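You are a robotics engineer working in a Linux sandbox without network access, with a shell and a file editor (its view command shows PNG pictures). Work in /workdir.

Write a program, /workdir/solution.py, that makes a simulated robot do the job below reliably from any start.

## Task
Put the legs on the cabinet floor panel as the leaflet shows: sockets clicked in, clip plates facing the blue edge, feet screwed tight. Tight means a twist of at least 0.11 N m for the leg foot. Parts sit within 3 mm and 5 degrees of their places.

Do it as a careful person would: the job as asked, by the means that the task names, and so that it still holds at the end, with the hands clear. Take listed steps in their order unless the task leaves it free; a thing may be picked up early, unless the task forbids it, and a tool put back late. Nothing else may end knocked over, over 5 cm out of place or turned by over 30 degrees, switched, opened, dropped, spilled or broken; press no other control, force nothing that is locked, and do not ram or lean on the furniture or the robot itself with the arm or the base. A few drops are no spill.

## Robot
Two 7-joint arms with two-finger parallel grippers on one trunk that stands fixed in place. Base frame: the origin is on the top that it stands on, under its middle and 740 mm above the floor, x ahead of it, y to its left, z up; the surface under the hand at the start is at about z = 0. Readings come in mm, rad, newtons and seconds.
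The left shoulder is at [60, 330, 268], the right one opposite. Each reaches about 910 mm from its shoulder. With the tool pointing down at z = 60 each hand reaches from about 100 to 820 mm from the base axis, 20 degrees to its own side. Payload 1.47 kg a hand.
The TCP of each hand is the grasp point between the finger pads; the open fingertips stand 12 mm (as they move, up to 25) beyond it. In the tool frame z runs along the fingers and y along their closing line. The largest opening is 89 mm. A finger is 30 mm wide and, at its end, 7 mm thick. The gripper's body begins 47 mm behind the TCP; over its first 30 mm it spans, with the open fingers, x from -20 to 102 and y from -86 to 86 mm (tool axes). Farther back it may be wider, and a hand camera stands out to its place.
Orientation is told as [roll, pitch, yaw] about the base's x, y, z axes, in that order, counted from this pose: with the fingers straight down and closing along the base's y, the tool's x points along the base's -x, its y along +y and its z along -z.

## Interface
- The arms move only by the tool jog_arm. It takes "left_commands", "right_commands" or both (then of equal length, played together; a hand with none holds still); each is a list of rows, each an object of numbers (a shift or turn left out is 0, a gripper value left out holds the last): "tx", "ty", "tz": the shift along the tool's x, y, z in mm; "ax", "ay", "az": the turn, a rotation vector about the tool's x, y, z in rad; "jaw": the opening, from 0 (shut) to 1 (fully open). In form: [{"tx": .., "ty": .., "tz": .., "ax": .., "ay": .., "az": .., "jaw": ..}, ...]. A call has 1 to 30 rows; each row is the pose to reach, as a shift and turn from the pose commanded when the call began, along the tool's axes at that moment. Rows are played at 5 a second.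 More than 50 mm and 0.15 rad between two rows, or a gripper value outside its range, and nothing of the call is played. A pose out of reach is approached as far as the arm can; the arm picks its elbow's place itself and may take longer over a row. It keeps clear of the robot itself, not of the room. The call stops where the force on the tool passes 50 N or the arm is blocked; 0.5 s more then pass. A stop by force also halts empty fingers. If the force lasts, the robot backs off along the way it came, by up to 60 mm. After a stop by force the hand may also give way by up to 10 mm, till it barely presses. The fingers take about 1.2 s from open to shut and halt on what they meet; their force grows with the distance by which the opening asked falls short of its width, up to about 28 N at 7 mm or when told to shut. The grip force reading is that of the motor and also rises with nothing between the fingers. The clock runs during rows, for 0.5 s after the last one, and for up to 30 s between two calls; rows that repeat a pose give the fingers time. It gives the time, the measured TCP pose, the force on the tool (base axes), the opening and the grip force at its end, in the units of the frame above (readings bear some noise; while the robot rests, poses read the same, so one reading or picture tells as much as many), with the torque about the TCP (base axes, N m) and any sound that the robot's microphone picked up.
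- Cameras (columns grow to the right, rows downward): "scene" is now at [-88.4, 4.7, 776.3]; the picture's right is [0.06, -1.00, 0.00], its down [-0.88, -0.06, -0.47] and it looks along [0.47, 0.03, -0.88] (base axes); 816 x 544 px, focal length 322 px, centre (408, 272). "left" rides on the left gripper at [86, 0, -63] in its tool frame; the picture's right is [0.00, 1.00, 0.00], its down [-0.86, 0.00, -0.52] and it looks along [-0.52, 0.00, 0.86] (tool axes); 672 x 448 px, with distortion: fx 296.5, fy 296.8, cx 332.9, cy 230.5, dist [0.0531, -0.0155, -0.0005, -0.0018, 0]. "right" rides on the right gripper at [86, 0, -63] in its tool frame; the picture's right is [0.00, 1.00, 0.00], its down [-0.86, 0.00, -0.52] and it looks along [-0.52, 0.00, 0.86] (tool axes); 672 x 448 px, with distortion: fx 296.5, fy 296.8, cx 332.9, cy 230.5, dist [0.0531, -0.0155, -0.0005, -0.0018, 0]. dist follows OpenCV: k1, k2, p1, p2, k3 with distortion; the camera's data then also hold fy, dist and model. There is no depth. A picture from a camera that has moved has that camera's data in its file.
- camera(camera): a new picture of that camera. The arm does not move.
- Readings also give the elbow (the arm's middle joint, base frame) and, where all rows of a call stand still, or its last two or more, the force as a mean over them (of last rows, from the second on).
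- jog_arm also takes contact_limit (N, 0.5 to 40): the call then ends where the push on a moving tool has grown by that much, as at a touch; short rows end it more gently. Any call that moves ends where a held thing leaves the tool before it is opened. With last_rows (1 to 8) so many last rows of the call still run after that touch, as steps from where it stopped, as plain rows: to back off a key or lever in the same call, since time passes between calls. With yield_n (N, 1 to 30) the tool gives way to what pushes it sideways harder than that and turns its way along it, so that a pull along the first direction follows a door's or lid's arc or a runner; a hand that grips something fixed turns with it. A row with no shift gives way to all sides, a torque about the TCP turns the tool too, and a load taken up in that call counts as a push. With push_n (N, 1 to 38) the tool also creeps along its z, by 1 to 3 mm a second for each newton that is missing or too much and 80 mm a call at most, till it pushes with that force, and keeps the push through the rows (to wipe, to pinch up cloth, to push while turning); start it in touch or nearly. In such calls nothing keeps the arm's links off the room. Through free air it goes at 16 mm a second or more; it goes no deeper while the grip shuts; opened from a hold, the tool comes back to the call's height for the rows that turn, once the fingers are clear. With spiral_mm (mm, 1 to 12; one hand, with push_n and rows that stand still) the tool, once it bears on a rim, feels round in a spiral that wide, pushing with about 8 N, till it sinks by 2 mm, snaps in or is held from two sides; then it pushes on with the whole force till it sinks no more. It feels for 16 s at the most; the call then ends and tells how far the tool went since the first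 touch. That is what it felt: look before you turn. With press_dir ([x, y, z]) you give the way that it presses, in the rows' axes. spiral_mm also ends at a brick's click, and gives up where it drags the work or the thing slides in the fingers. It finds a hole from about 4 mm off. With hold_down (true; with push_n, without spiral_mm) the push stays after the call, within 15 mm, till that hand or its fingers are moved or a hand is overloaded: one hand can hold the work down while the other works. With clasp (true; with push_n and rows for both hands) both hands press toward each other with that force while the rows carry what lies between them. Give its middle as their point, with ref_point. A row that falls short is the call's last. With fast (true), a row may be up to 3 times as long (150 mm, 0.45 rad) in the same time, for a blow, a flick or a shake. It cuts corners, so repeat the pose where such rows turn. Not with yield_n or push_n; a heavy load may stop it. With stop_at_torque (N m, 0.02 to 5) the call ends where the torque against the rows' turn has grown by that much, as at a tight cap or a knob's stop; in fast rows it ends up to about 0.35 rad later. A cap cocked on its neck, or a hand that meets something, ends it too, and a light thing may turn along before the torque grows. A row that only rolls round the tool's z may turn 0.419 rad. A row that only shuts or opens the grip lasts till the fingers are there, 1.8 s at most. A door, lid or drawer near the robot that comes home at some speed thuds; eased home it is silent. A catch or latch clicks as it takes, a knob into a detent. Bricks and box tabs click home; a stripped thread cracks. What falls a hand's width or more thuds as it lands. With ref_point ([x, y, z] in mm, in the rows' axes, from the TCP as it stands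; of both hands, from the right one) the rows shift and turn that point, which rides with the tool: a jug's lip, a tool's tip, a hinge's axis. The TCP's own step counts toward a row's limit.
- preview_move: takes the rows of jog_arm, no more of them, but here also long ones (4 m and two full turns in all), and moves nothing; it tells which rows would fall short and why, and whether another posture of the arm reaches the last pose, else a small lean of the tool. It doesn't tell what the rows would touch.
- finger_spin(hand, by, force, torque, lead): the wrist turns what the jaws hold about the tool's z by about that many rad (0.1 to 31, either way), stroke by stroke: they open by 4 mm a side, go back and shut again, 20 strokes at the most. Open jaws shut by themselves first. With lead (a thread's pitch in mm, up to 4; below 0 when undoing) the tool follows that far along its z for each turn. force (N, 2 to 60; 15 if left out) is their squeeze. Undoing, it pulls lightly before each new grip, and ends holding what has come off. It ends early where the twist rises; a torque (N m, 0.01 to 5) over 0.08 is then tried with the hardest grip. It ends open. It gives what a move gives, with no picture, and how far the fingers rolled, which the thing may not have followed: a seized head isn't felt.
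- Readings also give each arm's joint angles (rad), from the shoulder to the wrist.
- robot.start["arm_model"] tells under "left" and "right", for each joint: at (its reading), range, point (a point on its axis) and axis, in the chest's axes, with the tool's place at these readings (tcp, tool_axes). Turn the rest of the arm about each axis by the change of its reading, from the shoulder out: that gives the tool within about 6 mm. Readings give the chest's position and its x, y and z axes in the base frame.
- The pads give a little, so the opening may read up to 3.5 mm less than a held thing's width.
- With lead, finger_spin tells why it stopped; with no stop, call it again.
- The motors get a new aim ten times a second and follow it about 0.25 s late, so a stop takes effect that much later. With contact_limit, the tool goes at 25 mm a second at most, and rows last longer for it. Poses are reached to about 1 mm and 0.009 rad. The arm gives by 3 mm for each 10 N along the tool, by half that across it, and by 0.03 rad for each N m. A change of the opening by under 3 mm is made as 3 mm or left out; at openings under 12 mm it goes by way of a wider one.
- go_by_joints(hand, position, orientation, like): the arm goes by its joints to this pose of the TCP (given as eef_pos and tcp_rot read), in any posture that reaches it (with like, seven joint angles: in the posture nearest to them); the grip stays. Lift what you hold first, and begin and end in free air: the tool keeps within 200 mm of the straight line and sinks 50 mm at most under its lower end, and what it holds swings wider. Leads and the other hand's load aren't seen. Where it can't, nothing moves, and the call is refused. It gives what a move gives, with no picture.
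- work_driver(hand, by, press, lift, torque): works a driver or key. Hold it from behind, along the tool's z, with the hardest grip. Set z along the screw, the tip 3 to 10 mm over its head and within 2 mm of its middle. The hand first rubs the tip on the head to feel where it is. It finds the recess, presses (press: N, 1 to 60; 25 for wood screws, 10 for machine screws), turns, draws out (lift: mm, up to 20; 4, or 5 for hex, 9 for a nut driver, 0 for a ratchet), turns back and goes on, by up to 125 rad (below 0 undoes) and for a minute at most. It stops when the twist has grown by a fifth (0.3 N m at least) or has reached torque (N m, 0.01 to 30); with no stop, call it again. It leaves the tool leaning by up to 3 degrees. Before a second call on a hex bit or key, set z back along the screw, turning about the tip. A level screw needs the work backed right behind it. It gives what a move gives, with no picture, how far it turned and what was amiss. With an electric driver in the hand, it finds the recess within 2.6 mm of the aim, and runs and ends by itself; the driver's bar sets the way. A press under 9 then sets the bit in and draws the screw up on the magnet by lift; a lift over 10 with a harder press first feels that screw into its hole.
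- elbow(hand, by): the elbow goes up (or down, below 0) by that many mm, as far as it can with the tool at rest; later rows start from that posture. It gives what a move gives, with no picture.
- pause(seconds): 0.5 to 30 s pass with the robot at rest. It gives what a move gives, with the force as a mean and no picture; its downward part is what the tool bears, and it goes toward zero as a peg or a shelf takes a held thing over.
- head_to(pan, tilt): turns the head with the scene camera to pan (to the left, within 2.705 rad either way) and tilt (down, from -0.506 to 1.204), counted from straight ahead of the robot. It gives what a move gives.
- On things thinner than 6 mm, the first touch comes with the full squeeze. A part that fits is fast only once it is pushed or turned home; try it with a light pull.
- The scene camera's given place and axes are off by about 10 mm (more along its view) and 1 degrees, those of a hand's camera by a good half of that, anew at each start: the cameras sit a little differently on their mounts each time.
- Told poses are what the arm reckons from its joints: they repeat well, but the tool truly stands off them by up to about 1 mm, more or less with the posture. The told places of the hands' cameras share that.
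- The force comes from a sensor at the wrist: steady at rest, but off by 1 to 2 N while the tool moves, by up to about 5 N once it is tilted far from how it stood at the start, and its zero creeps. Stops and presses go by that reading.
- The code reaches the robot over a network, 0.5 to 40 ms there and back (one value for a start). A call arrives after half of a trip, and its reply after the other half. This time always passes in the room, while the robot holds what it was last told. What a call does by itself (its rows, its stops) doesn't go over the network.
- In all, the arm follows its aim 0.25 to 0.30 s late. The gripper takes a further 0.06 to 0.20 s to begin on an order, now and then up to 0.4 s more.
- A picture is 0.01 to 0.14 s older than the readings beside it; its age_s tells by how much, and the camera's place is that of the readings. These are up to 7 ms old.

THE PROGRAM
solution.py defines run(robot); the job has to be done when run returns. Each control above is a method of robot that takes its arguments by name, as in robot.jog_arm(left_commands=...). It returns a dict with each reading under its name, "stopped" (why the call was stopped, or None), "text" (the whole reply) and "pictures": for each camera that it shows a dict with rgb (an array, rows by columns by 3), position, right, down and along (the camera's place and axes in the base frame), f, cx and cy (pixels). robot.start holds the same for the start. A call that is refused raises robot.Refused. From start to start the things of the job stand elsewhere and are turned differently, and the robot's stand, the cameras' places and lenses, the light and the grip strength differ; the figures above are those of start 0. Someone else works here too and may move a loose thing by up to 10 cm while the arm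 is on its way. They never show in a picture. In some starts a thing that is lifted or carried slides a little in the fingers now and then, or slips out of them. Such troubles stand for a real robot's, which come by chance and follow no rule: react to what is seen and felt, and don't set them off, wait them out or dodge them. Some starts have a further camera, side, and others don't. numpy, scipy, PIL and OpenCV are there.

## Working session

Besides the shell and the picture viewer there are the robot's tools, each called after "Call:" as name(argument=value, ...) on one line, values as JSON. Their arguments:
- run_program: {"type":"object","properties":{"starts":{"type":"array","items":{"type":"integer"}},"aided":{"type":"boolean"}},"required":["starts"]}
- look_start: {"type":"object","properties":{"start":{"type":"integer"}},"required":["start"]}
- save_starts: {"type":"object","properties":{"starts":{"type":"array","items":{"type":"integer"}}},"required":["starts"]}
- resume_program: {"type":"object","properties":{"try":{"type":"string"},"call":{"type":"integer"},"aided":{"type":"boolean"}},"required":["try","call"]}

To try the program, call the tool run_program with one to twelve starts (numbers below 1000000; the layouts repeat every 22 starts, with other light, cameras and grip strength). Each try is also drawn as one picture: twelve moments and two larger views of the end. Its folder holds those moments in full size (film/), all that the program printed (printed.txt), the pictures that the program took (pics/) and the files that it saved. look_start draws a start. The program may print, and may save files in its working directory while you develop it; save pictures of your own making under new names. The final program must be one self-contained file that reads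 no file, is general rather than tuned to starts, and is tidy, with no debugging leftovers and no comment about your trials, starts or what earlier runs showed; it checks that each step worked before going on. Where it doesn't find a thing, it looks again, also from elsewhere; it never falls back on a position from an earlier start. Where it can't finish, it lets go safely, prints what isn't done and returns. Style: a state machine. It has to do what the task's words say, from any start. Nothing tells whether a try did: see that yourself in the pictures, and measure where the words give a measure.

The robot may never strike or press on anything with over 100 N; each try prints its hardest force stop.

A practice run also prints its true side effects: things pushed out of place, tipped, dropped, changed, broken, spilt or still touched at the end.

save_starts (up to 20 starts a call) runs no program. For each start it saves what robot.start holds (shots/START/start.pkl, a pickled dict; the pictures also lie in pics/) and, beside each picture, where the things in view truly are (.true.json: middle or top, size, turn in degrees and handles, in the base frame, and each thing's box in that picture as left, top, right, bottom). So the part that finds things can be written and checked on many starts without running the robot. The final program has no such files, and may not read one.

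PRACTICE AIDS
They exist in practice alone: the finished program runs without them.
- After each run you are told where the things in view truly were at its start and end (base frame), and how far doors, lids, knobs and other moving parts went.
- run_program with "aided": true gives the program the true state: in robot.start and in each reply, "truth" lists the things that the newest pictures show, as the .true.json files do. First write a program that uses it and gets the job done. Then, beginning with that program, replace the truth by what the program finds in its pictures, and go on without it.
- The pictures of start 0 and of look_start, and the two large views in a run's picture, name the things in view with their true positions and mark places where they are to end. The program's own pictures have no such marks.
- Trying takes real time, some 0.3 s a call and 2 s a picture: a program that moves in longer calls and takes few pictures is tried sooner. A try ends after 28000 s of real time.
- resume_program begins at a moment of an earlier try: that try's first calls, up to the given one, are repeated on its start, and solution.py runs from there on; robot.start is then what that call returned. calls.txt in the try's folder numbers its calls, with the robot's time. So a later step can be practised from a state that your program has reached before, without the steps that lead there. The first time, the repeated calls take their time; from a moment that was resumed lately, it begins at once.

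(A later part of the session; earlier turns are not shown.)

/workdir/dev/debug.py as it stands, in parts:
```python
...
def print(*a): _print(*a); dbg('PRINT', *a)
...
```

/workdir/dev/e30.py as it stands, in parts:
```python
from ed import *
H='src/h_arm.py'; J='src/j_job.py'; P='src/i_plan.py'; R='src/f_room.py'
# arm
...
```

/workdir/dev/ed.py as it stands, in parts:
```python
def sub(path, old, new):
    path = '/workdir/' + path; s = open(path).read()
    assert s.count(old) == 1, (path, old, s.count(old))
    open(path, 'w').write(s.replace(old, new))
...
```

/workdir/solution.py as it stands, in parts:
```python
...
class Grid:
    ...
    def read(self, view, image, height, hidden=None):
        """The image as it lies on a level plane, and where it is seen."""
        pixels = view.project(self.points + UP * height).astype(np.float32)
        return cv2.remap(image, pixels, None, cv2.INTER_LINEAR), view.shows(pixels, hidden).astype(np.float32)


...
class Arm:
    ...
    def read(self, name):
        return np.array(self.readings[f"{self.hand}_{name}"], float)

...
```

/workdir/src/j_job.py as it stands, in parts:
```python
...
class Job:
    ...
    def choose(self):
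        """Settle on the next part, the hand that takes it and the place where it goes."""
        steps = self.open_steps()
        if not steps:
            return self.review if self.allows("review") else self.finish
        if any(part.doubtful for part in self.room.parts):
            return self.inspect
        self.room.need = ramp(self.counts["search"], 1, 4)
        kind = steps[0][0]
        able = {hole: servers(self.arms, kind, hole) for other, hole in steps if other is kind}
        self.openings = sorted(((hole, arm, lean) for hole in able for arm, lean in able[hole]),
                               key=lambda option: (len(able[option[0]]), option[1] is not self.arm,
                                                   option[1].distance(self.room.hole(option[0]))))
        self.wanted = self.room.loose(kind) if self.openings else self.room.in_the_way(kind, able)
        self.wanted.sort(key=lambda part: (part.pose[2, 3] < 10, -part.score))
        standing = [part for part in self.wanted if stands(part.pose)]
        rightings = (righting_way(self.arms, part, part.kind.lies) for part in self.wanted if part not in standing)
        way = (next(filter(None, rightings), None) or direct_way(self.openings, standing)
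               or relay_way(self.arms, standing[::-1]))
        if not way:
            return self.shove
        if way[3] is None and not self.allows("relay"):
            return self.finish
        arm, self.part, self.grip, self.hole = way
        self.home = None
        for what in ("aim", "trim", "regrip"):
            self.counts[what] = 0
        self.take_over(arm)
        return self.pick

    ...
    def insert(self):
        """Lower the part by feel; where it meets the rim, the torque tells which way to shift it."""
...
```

```bash
cd /workdir && cat src/h_arm.py && cat src/g_body.py
```

```text
# ------------------------------------------------------------------------------ moving an arm

ROWS_PER_CALL = 18
WAY_MARGIN = 30.0    # the room that a way should have
FLIGHT_GAP = 10.0    # the room that a way by the joints must have
LEAST_GAP = 1.0      # the room that a straight way must have
ROBOT_SLACK = 14.0   # further room between the parts of the robot, so that it seldom has to halt by itself
LIFTS = ((25, 0), (55, 0), (110, 0), (170, 0), (240, 0), (40, 90), (130, 90))   # up, and out to the open
OPEN_SPOT = np.array([400.0, 0, 0])
GIVE = 0.25          # mm for each N that the hand pushes with, a little less than it truly gives


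class Setback(Exception):
    """A step did not go as planned."""


@dataclass(eq=False)
class Stop:
    """A pose on a route, with its joint angles and what it costs to come by it."""
    pose: np.ndarray
    joints: np.ndarray
    cost: float = 0.0


@cache
def detours(hand):
    """The stops that a route may take in between: none, or one high above the table."""
    poses = [station(hand, outward * DEG, radius, height)
             for outward in (30, -10, -50, -85) for radius in (280, 420, 560) for height in (240, 360)]
    return [[]] + [[Stop(pose, posture(hand, pose))] for pose in poses if posture(hand, pose) is not None]


def toward_open(pose, distance):
    return shifted(pose, distance * unit((OPEN_SPOT - pose[:3, 3]) * (1, 1, 0)))


def way_cost(gaps, least):
    """What the lack of room on a way costs."""
    return np.where(gaps < least, np.inf, np.maximum(WAY_MARGIN - gaps, 0) / 3).sum()


class Arm:
    """One arm with its gripper, its camera and what it holds."""

    def __init__(self, robot, hand, readings):
        self.robot, self.hand, self.readings = robot, hand, readings
        self.eye = Eye()
        self.room = None
        self.load = None           # the part in the fingers, with its pose in the tool frame
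        self.width = 0.0           # the opening with which it was gripped
        self.zero = np.zeros(6)    # force and torque as they read with the hand free
        self.sounds = ""           # what was heard since the hand was last free
        self.barred = []           # poses that the arm failed to reach

    # Readings

    def read(self, name):
        return np.array(self.readings[f"{self.hand}_{name}"], float)

    def pose(self):
        return frame(self.read("eef_pos"), Rotation.from_euler("xyz", self.read("tcp_rot")).as_matrix() @ TOOL_DOWN)

    def opening(self):
        return float(self.read("opening"))

    def wrench(self):
        return np.r_[self.read("contact_force"), self.read("ft_torque")] - self.zero

    def tare(self):
        self.zero, self.sounds = self.zero + self.wrench(), ""

    def holds(self):
        return self.load is not None and self.opening() > self.width - 7

    def distance(self, pose):
        return flat_distance(pose[:3, 3], SHOULDER[self.hand])

    def look(self):
        picture = self.robot.camera(camera=self.hand)["pictures"][self.hand]
        return View(picture, self.eye, self.pose(), self.opening())

    # Plain moves

    def call(self, control, **arguments):
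        """Use one of the robot's controls; tells why the robot stopped, if it did."""
        try:
            reply = getattr(self.robot, control)(**arguments)
        except self.robot.Refused as refusal:
            raise Setback(f"{control} was refused: {refusal}") from None
        self.readings.update(reply)
        self.sounds += str(reply.get("heard") or "")
        if self.load and not self.holds():
            raise Setback(f"the {self.load.kind.name} slipped out of the fingers")
        return reply["stopped"]

    def play(self, rows, **options):
        return self.call("jog_arm", **{f"{self.hand}_commands": rows}, **options)

    def rows_to(self, poses):
        steps = [inverse(self.pose()) @ pose for pose in poses]
        return [row(step[:3, 3], turn_vector(step[:3, :3])) for step in steps]

    def reaches(self, poses):
        """Whether the robot itself finds that it can go through the poses."""
        reply = self.robot.preview_move(**{f"{self.hand}_commands": self.rows_to(poses)})
        return "fall short" not in reply["text"]

    def follow(self, poses, **options):
        """Go through the poses; tells why the robot stopped, if it did."""
        for first in range(0, len(poses), ROWS_PER_CALL):
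            batch = line(self.pose(), poses[first], 48, 0.14) + poses[first + 1:first + ROWS_PER_CALL]
            stopped = self.play(self.rows_to(batch), **options)
            if stopped:
                return stopped
        return None

    def bar(self, pose):
        if row_count(pose, parking(self.hand)) > 1:
            self.barred.append(pose)

    def make_sure(self, poses):
        """Give up the first of these poses unless the robot can go through them all."""
        if not self.reaches(poses):
            self.bar(poses[0])
            raise Setback(f"the {self.hand} arm would fall short")

    def arrive(self, goal, stopped):
        if stopped or row_count(self.pose(), goal) > 0.35:
            self.bar(goal)
            raise Setback(f"the {self.hand} arm did not arrive: {stopped or 'it fell short'}")

    def go(self, poses):
        """Go through the poses; a hand that sinks goes slowly and stops at a touch."""
        sinks = poses[-1][2, 3] < self.pose()[2, 3] - 8
        self.arrive(poses[-1], self.follow(poses, **({"contact_limit": 8} if sinks else {})))

    def move(self, pose, step=25):
        self.go(line(self.pose(), pose, step))

    def fly(self, pose):
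        """Go by the joints, through free air, and end in the plain posture."""
        angles = Rotation.from_matrix(pose[:3, :3] @ TOOL_DOWN).as_euler("xyz")
        try:
            stopped = self.call("go_by_joints", hand=self.hand, position=pose[:3, 3].tolist(),
                                orientation=angles.tolist(), like=posture(self.hand, pose).tolist())
        except Setback:
            if not self.load or self.holds():
                self.bar(pose)
            raise
        self.arrive(pose, stopped)

    def grip(self, opening):
        self.play([{"jaw": float(np.clip(opening / FULL_OPENING, 0, 1))}])

    def release(self, room=12):
        self.load = None
        self.grip(self.opening() + room)

    # Fine moves: the arm's aim moves in whole millimetres, so these count from the aim, not from the reading

    def nudge(self, offsets, **options):
        return self.play([row(offset @ self.pose()[:3, :3]) for offset in offsets], **options)

    def align(self, point, goal):
        """Bring a point of the tool over the goal."""
        for _ in range(3):
            step = np.round(goal - apply(self.pose(), point)) * (1, 1, 0)
            if not step.any():
                break
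            self.nudge([step, step])

    def feel(self, offset, step, limit):
        """Shift slowly by the offset; tells whether the hand met something."""
        count = int(np.ceil(np.linalg.norm(offset) / step))
        for rows in np.array_split(np.ones(count), int(np.ceil(count / 30))):
            if self.nudge(np.outer(rows.cumsum(), offset / count), contact_limit=limit):
                return True
        return False

    def lower(self, level, limit):
        """Lower the TCP to this level, past any rubbing, or till the hand bears on something."""
        for _ in range(8):
            depth = self.pose()[2, 3] - level
            if depth < 1 or not self.feel(-UP * depth, 1, limit):
                break
            self.nudge([-UP * min(1 + limit / 2, 3)] * 3)
            if self.wrench()[2] > 2.5:
                break

    def twist(self, point):
        """The torque that holds the hand back from turning clockwise about the upright through a point of the tool."""
        return self.wrench()[5] - np.cross(self.pose()[:3, :3] @ point / 1000, self.wrench()[:3])[2]

    def wind(self, poses, point, torque):
        """Turn through the poses; once that goes heavily, go on in small steps till the twist has this size."""
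        for first in range(0, len(poses), ROWS_PER_CALL):
            stopped = self.follow(poses[first:first + ROWS_PER_CALL], stop_at_torque=torque)
            if stopped or self.twist(point) > torque / 2:
                for _ in range(24):
                    if self.twist(point) < torque:
                        self.play([row((0, 0, 0), -0.5 * DEG * UP @ self.pose()[:3, :3])] * 2, ref_point=point.tolist())
                break

    def unload(self):
        """Rise till the hand hardly pushes down."""
        for _ in range(5):
            if self.wrench()[2] < 4:
                break
            self.nudge([UP * GIVE * self.wrench()[2]] * 2)

    def withdraw(self):
        """Rise, or else back out; if no way leads on from there, come upright toward the open."""
        rise = np.clip(240 - self.pose()[2, 3], 0, 90)
        up, out = (line(self.pose(), goal, 15) for goal in (shifted(self.pose(), UP * rise), backed(self.pose(), rise)))
        self.follow(up if self.reaches(up) else out)
        if not self.way_to(parking(self.hand)):
            place = self.pose()[:3, 3]
            upright = frame((*place[:2], max(place[2] + 30, 240)), tool_axes(yaw_of(self.pose())))
            ways = [line(self.pose(), toward_open(upright, distance), 15) for distance in (90, 0)]
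            self.follow(max(ways, key=lambda way: min(self.hand_gaps(way, self.opening(), (), self.load).min(), 5)),
                        contact_limit=8)

    # Planning

    def hand_gaps(self, poses, opening, skip=(), load=None, flying=False):
        """For each pose, the room around the gripper and its load."""
        spheres = hand_balls(opening)
        if load:
            spheres = np.vstack([spheres, balls(apply(load.pose, np.vstack(load.kind.pieces)[::5]), 0)])
        points = np.stack([apply(pose, spheres[:, :3]) for pose in poses])
        return (self.room.gaps(points, skip, flying) - spheres[:, 3]).min(1)

    def gaps(self, poses, opening, skip=(), load=None, postures=None, flying=False):
        """The room around the arm at each pose of a way, the other arm being parked; none if it cannot go that way."""
        postures = postures or [posture(self.hand, pose) for pose in poses]
        if (any(joints is None for joints in postures) or np.abs(np.diff(postures, axis=0)).max(initial=0) > 2
                or any(row_count(pose, barred) < 0.7 for pose in poses for barred in self.barred)):
            return np.full(len(poses), -np.inf)
        other = parked_balls(HANDS[1 - HANDS.index(self.hand)])
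        arms = np.stack([arm_balls(self.hand, joints) for joints in postures])
        hands = [placed(pose, hand_balls(opening)) for pose in poses]
        robot = [min(ball_gap(np.vstack([hand, arm]), other), ball_gap(hand, arm[:10]))
                 for arm, hand in zip(arms, hands)]
        slack = ROBOT_SLACK * (1 - self.room.need)
        return np.min([self.hand_gaps(poses, opening, skip, load, flying), np.array(robot) - slack,
                       (self.room.gaps(arms[:, 9:, :3], (), flying) - arms[:, 9:, 3]).min(1)], 0)

    def flight_cost(self, start, goal, opening, load):
        """What the way by the joints costs, from one set of joint angles to another."""
        count = int(1.5 * row_count(tool_pose(self.hand, start), tool_pose(self.hand, goal))) + 3
        postures = list(np.linspace(start, goal, count))
        poses = [tool_pose(self.hand, joints) for joints in postures]
        return way_cost(self.gaps(poses, opening, (), load, postures, flying=True), FLIGHT_GAP)

    def exits(self, pose, joints, opening, load):
        """The stops on straight ways from a pose at which a flight can begin or end."""
        stops = [Stop(pose, joints, 0.0)]
        least = min(LEAST_GAP, self.gaps([pose], opening, (), load, [joints])[0] - 1)
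        for up, out in LIFTS:
            stop = toward_open(shifted(pose, UP * up), out)
            cost = row_count(pose, stop) + way_cost(self.gaps(line(pose, stop, 30), opening, (), load), least)
            stops.append(Stop(stop, posture(self.hand, stop), cost))
        return [stop for stop in stops if stop.cost < np.inf
                and self.gaps([stop.pose], opening, (), load, [stop.joints], flying=True)[0] >= FLIGHT_GAP]

    def route(self, start, goal, opening, load=None, joints=None):
        """A short and roomy way to the goal, or None: the pose to rise to first, and the poses to fly to."""
        ends = [(start, posture(self.hand, start) if joints is None else joints), (goal, posture(self.hand, goal))]
        if any(end[1] is None for end in ends):
            return None
        ups, downs = (self.exits(*end, opening, load) for end in ends)
        ways = [[up, *middle, down] for up in ups for down in downs for middle in detours(self.hand)]
        lengths = [sum(3 + stop.cost for stop in way) + sum(row_count(a.pose, b.pose) for a, b in zip(way, way[1:]))
                   for way in ways]
        known, best = {}, (np.inf, None)
        for index in np.argsort(lengths):
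            cost, way = lengths[index], ways[index]
            for a, b in zip(way, way[1:]):
                if cost < best[0] and (a, b) not in known:
                    known[a, b] = self.flight_cost(a.joints, b.joints, opening, load)
                cost += known.get((a, b), 0)
            if cost < best[0]:
                best = (cost, [stop.pose for stop in way])
        return best[1]

    def way_to(self, goal):
        """The route from where the arm is."""
        return self.route(self.pose(), goal, self.opening(), self.load, self.read("joint angles"))

    def travel(self, goal):
        """Go to the goal: straight if it is near, else up, across by the joints, and down."""
        near = row_count(self.pose(), goal) < 2.5
        if not (near and self.gaps(line(self.pose(), goal, 15), self.opening(), load=self.load).min() > FLIGHT_GAP):
            for _ in range(3):
                stops = self.way_to(goal)
                if stops is None:
                    self.bar(goal)
                    raise Setback(f"the {self.hand} arm has no free way")
                if row_count(self.pose(), stops[0]) < 0.1:
                    break
                self.move(stops[0])
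            for pose in stops[1:]:
                self.fly(pose)
        if row_count(self.pose(), goal) > 0.1:
            self.move(goal)


# -------------------------------------------------------------------------- the arms' geometry

MIRROR = {"left": np.array([-1.0, 1, -1, 1, -1, 1, -1]), "right": np.ones(7)}
OUTWARD = {"left": 1, "right": -1}
JOINT_LOW = np.array([-2.9, -1.2, -2.9, 0.15, -2.9, -0.5, -2.9])
JOINT_HIGH = np.array([2.9, 1.9, 2.9, 3.14, 2.9, 2.9, 2.9])
UPPER_ARM, FOREARM, WRIST = np.array([[52.5, 0, 293], [-77.5, 0, 342.5], [-76, 0, 246.8]])
STRETCHED = np.arctan2(UPPER_ARM[0], UPPER_ARM[2]) - np.arctan2(FOREARM[0], FOREARM[2])   # the elbow's angle
SWINGS, BRANCHES = np.tile(np.arange(-46, 47) * DEG, 2), np.repeat([1, -1], 93)          # the postures tried
FULL_OPENING = 89.0
FLANGE_TURN = np.diag([-1.0, -1.0, 1.0])


def link_axes(hand, joints):
    """Axes of the shoulder, the upper arm, the forearm, the wrist and the tool."""
    q = joints * MIRROR[hand]
    upper = rot_z(q[0]) @ rot_y(q[1]) @ rot_z(q[2])
    fore = upper @ rot_y(q[3])
    wrist = fore @ rot_z(q[4]) @ rot_y(q[5])
    return rot_z(q[0]), upper, fore, wrist, wrist @ rot_z(q[6]) @ FLANGE_TURN


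def tool_pose(hand, joints):
    _, upper, fore, wrist, tool = link_axes(hand, joints)
    return frame(SHOULDER[hand] + upper @ UPPER_ARM + fore @ FOREARM + wrist @ WRIST, tool)


@np.errstate(invalid="ignore", divide="ignore")
def posture(hand, pose):
    """The joint angles with the least twist of the arm that reach the pose, or None."""
    flange = pose[:3, :3] @ FLANGE_TURN
    reach = flange.T @ (pose[:3, 3] - SHOULDER[hand])
    a, b = np.linalg.norm(UPPER_ARM), np.linalg.norm(FOREARM)
    q7 = wrap(np.pi - heading(reach) + SWINGS)
    x, y, z = (rot_z(q7) @ reach - WRIST).T
    q4 = STRETCHED + np.arccos((x * x + y * y + z * z - a * a - b * b) / (2 * a * b))
    span = (rot_y(-q4) @ UPPER_ARM + FOREARM).T
    q6 = wrap(BRANCHES * np.arccos(span[2] / np.hypot(x, z)) - np.arctan2(x, z))
    q5 = wrap(heading(span) - np.arctan2(y, x * np.cos(q6) + z * np.sin(q6)))
    upper = flange @ rot_z(-q7) @ rot_y(-q6) @ rot_z(-q5) @ rot_y(-q4)
    # With the upper arm upright, the first joint takes over the turn of the third.
    q3 = np.where(upper[:, 2, 2] > 0.9998, 0, np.arctan(-upper[:, 2, 1] / upper[:, 2, 0]))
    shoulder = upper @ rot_z(-q3)
    q1, q2 = np.arctan2(-shoulder[:, 0, 1], shoulder[:, 1, 1]), np.arctan2(-shoulder[:, 2, 0], shoulder[:, 2, 2])
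    joints = np.c_[q1, q2, q3, q4, q5, q6, q7]
    allowed = ((joints > JOINT_LOW) & (joints < JOINT_HIGH)).all(1)
    twist = np.where(allowed, q3 ** 2 + q5 ** 2 + (30 * shoulder[:, 2, 1]) ** 2, np.inf)
    return joints[twist.argmin()] * MIRROR[hand] if twist.min() < 0.8 else None


def balls(centres, radius):
    return np.c_[centres, np.full(len(centres), radius)]


@cache
def hand_balls(opening):
    """Balls (x, y, z, radius) that fill the gripper, in the tool frame; the bulky parts have some slack."""
    pad, tip = opening / 2, finger_reach(opening)
    sides = np.array([-1, 1])
    elbow = np.array([46 + 0.35 * opening, tip - 73 - 0.08 * opening])
    link = np.linspace((pad + 9, tip - 44), elbow, 4)
    return np.vstack([balls(block((-11.5, -4, 4, 11.5), sides * (pad + 3.5), (tip - 3.5,)), 3.6),
                      balls(block((-9, 0, 9), sides * (pad + 7), tip - np.array([15, 25, 35])), 7.5),
                      *[balls(block((-7, 7), sides * y, (z,)), 12) for y, z in link],
                      balls(block((0,), (-40, -14, 14, 40), (-72,)), 26),
                      balls(block((0,), (-25, 25), (-105, -130)), 37),
                      balls(block((0,), (0,), (-165, -200, -235)), 46),
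                      balls([[94, 0, -80], [66, 0, -104], [-40, 0, -100]], 28)])


def arm_balls(hand, joints):
    """Balls that fill the arm: first the column and the shoulder (6), then the upper arm (4), then the rest."""
    shoulder, upper, fore, wrist, _ = link_axes(hand, joints)
    root = SHOULDER[hand]
    elbow = root + upper @ UPPER_ARM
    knee, end = elbow + fore @ (FOREARM * (1, 0, 0.2)), elbow + fore @ FOREARM
    inner = root - 62 * OUTWARD[hand] * shoulder[:, 1]
    outward = OUTWARD[hand] * np.array([[-20.0], [20], [60]])
    return np.vstack([balls(np.linspace(root + (13, 0, -213), root, 5), 62), balls([inner], 66),
                      balls(np.linspace(inner, elbow, 6)[1:5], 55), balls(elbow + outward * fore[:, 1], 55),
                      balls(np.linspace(knee, end, 5)[:4], 52), balls(end + 0.7 * outward * wrist[:, 1], 50)])


def placed(pose, spheres):
    return np.c_[apply(pose, spheres[:, :3]), spheres[:, 3]]


def ball_gap(first, second):
    return (np.linalg.norm(first[:, None, :3] - second[:, :3], axis=-1) - first[:, 3:] - second[:, 3]).min()


def tool_axes(camera_heading, lean=0.0):
    """Fingers down with the camera toward this heading; a lean above 0 tips the camera's side down."""
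    return rot_z(camera_heading + np.pi) @ TOOL_DOWN @ rot_y(-lean)


def station(hand, outward, radius, height, lean=0.0):
    """A pose at this heading and distance from the arm's foot, with the camera on the far side."""
    angle = outward * OUTWARD[hand]
    return frame(SHOULDER[hand] * (1, 1, 0) + rot_z(angle) @ (radius, 0, height), tool_axes(angle, lean))


def parking(hand):
    return station(hand, 30 * DEG, 270, 350)


def lookout(hand, outward, radius=330):
    """A pose from which the camera looks straight down."""
    return station(hand, outward, radius, 400, -28 * DEG)


@cache
def parked_balls(hand):
    pose = parking(hand)
    return np.vstack([arm_balls(hand, posture(hand, pose)), placed(pose, hand_balls(FULL_OPENING))])
```

```bash
cd /workdir && cat runs/044_start451/printed.txt | tail -30; tail -40 runs/044_start451/calls.txt | cut -c1-250; cat dev/t117.py; cat src/b_things.py
```

```text
Setback: go_by_joints was refused: it found no way there; nothing moved
Setback: the leg slipped out of the fingers
Setback: the leg slipped out of the fingers
Setback: the left arm would fall short
Setback: the left arm would fall short
Setback: the left arm would fall short
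Not done: clip 1
974 1677.8 s jog_arm
975 1679.6 s jog_arm
976 1683.8 s jog_arm
977 1685.8 s jog_arm
978 1687.9 s jog_arm
979 1692.5 s jog_arm
980 1696.7 s jog_arm
981 1701.0 s jog_arm
982 1706.0 s jog_arm
983 1710.2 s jog_arm
984 1714.3 s jog_arm
985 1717.3 s jog_arm
986 1718.5 s jog_arm
987 1722.7 s jog_arm
988 1724.6 s jog_arm
989 1726.6 s jog_arm
990 1730.7 s jog_arm
991 1734.9 s jog_arm
992 1739.1 s jog_arm
993 1743.3 s jog_arm
994 1747.4 s jog_arm
995 1751.6 s jog_arm
996 1754.8 s jog_arm
997 1756.0 s jog_arm
998 1760.2 s jog_arm
999 1762.1 s jog_arm
1000 1763.1 s jog_arm
1001 1764.1 s jog_arm
1002 1765.0 s jog_arm
1003 1767.0 s jog_arm
1004 1772.7 s jog_arm
1005 1774.3 s jog_arm
1006 1775.8 s jog_arm
1007 1775.9 s camera
1008 1777.6 s jog_arm
1009 1781.9 s go_by_joints
1010 1786.4 s jog_arm
1011 1786.4 s camera
1012 1788.8 s jog_arm
1013 1791.4 s go_by_joints
from t17 import *
k=int(sys.argv[1]); P,lf,tb,T=W[k]; room=S.Room(P,lf,tb)
for kind in S.KINDS[:int(sys.argv[2])]:
    for h in range(kind.count): room.parts.append(S.Part(kind,S.seat_pose(room,kind,h),hole=h,done=True))
J=S.Job(Fake()); J.room=room
for a in J.arms: a.room=room
seat=S.seat_pose(room,S.CLIP,0); clip=seat@S.frame(axes=S.rot_z(-4*S.DEG)); clips=[p for p in room.parts if p.kind is S.CLIP]
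for i,g in enumerate(S.turning_grips()):
    for a in J.arms:
        p=clip@g.pose; q=S.posture(a.hand,p)
        if q is None: continue
        stops=[S.backed(p,100),p,seat@g.pose,S.backed(seat@g.pose,100)]
        gap=a.gaps(S.way_through(stops),g.opening,clips).min()
        if gap>-25: print(i,a.hand,round(g.lean/S.DEG),why(a,p,g.opening,clips),'q4 %.2f'%q[3],'way %.0f'%gap,bool(a.route(S.parking(a.hand),stops[0],g.opening)))
# ---------------------------------------------------------------------------------- the things

PANEL_HALF = np.array([140.0, 200.0])
PANEL_TOP = 19.0
HOLE_RADIUS = 17.6
# Panel frame: x runs from the blue edge to the back. The two front holes come first.
HOLES = np.array([[-85.0, 140.0], [-85.0, -140.0], [85.0, 140.0], [85.0, -140.0]])
CLAMPS = [block((-half, half), (side * inner, side * 225), (0, top))
          for side in (1, -1) for half, inner, top in ((20, 200, 19), (15, 185, 24))]
LEAFLET = np.vstack([block((-96.5, 96.5), (-210, 210), (0,)), block((38, 42), (-210, 210), (265,))])


@dataclass(eq=False)
class Kind:
    """A sort of part. Its frame has the origin in the middle of its underside."""
    name: str
    count: int
    height: float
    darkness: float       # how much darker than wood it is; below 0 it is lighter
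    pieces: list          # convex pieces of its shape
    inner: np.ndarray     # points that lie just inside it
    marks: np.ndarray     # points at which it is surely dark, or surely light
    width: float          # where it is gripped
    tips: float           # height of the fingertips in the grip
    rim: float            # height of its underside where it meets the rim of its place
    seat: float           # height of its underside in its place
    slack: float          # how far above that it may stop when it is lowered
    falls: list           # its axes in the ways that it may come to lie after a fall
    lies: list            # its axes in the ways that it can be laid down, the nearest to upright first
    holds: list           # closing line, middle and width of the grips that work from any side

    def __post_init__(self):
        self.corners = np.vstack(self.pieces)
        self.solid = Solid(self.corners)

    def resting(self, axes, spot):
        """Its pose when it rests on this spot with these axes."""
        middle = axes @ UP * self.height / 2
        return frame(spot - (middle[0], middle[1], (self.corners @ axes[2]).min()), axes)


def tilts(*degrees):
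    return [rot_y(angle * DEG) for angle in degrees]


def round_holds(*profile):
    """Holds from all round on a round part, given as (width, height) pairs."""
    return [(closing, (0, 0, height), width) for width, height in profile for closing in circle(1, 0, 36)[:18]]


SOCKET = Kind("socket", 4, 35, 0.5,
              [rings((16.1, 0), (17.2, 2), (17.2, 10.5)), rings((28.6, 10.5), (28.6, 15.5)),
               rings((22.6, 15.5), (22.6, 35))],
              studs((14, 2), (26, 13), (20, 33)), studs((7, 35)),
              width=46, tips=18.5, rim=19, seat=8.5, slack=5,
              falls=tilts(0, 40, 75, 107, 145, 180), lies=tilts(0, 18, 107, 180),
              holds=round_holds((57, 13), (46, 28)))
TENON = np.vstack([block((-half + a, half - a), (-half + b, half - b), (z,))
                   for half, z in ((11.7, 0), (12.6, 1.5), (12.6, 18)) for a, b in ((0, 1), (1, 0))])
LEG = Kind("leg", 4, 105, 0.5,
           [TENON, rings((18.7, 18), (18.7, 78.5)), rings((13.4, 78.5), (13.4, 102), (12, 105))],
           studs((10, 3), (16, 22), (16, 50), (16, 76), (11, 102)), studs((14, 30), (14, 70)),
           width=38, tips=51, rim=43.5, seat=26, slack=10,
           falls=tilts(0, 65, 90, 115), lies=tilts(0, 90), holds=round_holds((38, 55), (28, 97)))
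CLIP_TOP = np.vstack([circle(22, 19, 24)[np.r_[0:10, 15:24]], block((33,), np.linspace(-22, 22, 9), (19,))])
ON_SIDE = turn((QUARTER, 0, 0))
CLIP = Kind("clip", 2, 20, -0.25,
            ring_sectors(19.9, 24.1, 20, 150 * DEG, 14)
            + [block((22, 31), (-8, 8), (0, 20)), block((30.5, 35), (-25, 25), (0, 20))],
            CLIP_TOP, CLIP_TOP, width=48, tips=13, rim=106, seat=43.5, slack=10,
            falls=tilts(0, 90, -90) + [ON_SIDE], lies=tilts(0, 90) + [ON_SIDE],
            holds=[((0, 1, 0), (0, 0, 10), 48), ((1, 0, 0), (7, 0, 10), 56),
                   (UP, (4, 20, 10), 20), (UP, (26, 0, 10), 20)])
FOOT = Kind("foot", 4, 38, 0.0,
            [rings((20, 0), (20, 26)), rings((27, 26), (27, 37), (26.5, 38))],
            studs((16, 3), (24, 28), (24, 37)), studs((18, 38), (8, 38)),
            width=53, tips=21, rim=131, seat=106, slack=14,
            falls=tilts(0, 40, 75, 107, 145, 180), lies=tilts(0, 18, 75, 100, 180),
            holds=round_holds((53, 32), (40, 10)))
KINDS = (SOCKET, LEG, CLIP, FOOT)


@dataclass(eq=False)
class Part:
    kind: Kind
    pose: np.ndarray
    score: float = 1.0        # how well its outline agreed with the picture
    shown: float = 1.0        # the share of its outline that the picture showed
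    seen_from: float = 0.0    # distance of the camera that measured it, counted larger the less was shown
    hole: int = None          # where it is fitted, or None while it is loose
    fast: bool = False        # a socket has clicked, a foot is tight
    done: bool = False        # it was seen to sit as it should
    doubtful: bool = False    # what it is and how it lies has yet to be found out
    tried: list = field(default_factory=list)    # tool poses from which it could not be made out or gripped

    def pieces(self):
        return [apply(self.pose, piece) for piece in self.kind.pieces]

    def middle(self):
        return apply(self.pose, UP * self.kind.height / 2)

    def was_tried(self, pose):
        return any(row_count(pose, old) < 6 for old in self.tried)

    def gaps(self, points):
        return self.kind.solid.gaps(apply(inverse(self.pose), points))


def levelled(kind, pose):
    """The pose of a nearly upright part once it stands upright."""
    middle = apply(pose, UP * kind.height / 2)
    return frame((*middle[:2], apply(pose, kind.corners)[:, 2].min()), rot_z(yaw_of(pose)))


def finger_reach(opening):
    """How far the fingertips stand beyond the TCP."""
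    return np.sqrt(55.0 ** 2 - (opening / 2 - 8.9) ** 2) - 30.0


def finger_pieces(opening):
    """Convex pieces of the fingers and their links, in the tool frame."""
    pad, tip = opening / 2, finger_reach(opening)
    elbow_y, elbow_z = 56 + 0.35 * opening, tip - 73 - 0.08 * opening
    pieces = []
    for side in (1, -1):
        pieces.append(block((-15, 15), (side * pad, side * (pad + 7)), (tip - 10, tip)))
        pieces.append(block((-16, 16), (side * pad, side * (pad + 15)), (tip - 45, tip - 9)))
        pieces.append(np.vstack([block((-17, 17), (side * pad, side * (pad + 19)), (tip - 40,)),
                                 block((-17, 17), (side * max(pad - 16, 0), side * elbow_y), (elbow_z,))]))
    return pieces
```

```bash
cd /workdir && cp -r src src_v45 && python3 - <<'E'
import sys; sys.path.insert(0,'dev')
from ed import sub
sub('src/j_job.py','''        if not way:
            return self.regrip
        arm, grip = way''','''        if not way:
            return self.check if self.home is None else self.regrip
        arm, grip = way''')
E
diff -r src src_v45; awk 'length>120' src/*.py; ./build.sh final; python3 -c "import ast;ast.parse(open('solution.py').read());import solution;print('ok')"; md5sum solution.py; grep -n "print(\|open(\|import " solution.py; diff solution.py solution_final_v44.py.txt; cp solution.py solution_final_v46.py.txt
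```

```text
diff -r src/j_job.py src_v45/j_job.py
473c473
<             return self.check if self.home is None else self.regrip
---
>             return self.regrip
2281 solution.py
ok
7adf525f4ddd2a8ec0d82409eedcaccf  solution.py
8:from collections import Counter
9:from contextlib import suppress
10:from dataclasses import dataclass, field, replace
11:from functools import cache
12:from itertools import compress, islice
14:import cv2
15:import numpy as np
16:from scipy.ndimage import map_coordinates
17:from scipy.optimize import least_squares
18:from scipy.spatial import ConvexHull
19:from scipy.spatial.transform import Rotation
1059:def toward_open(pose, distance):
1245:            ways = [line(self.pose(), toward_open(upright, distance), 15) for distance in (90, 0)]
1286:            stop = toward_open(shifted(pose, UP * up), out)
1737:                print("Setback:", setback)
1740:        print("Not done: " + ", ".join(steps) if steps else "All parts are fitted.")
2041,2043d2040
<         if laid.kind is CLIP and stands(rest) and arm.width < 30:
<             # A finger inside the ring may have wedged itself; it comes free as it slides down.
<             arm.feel(-UP * 8, 1, 12)
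2173c2170
<             return self.check if self.home is None else self.regrip
---
>             return self.regrip
```

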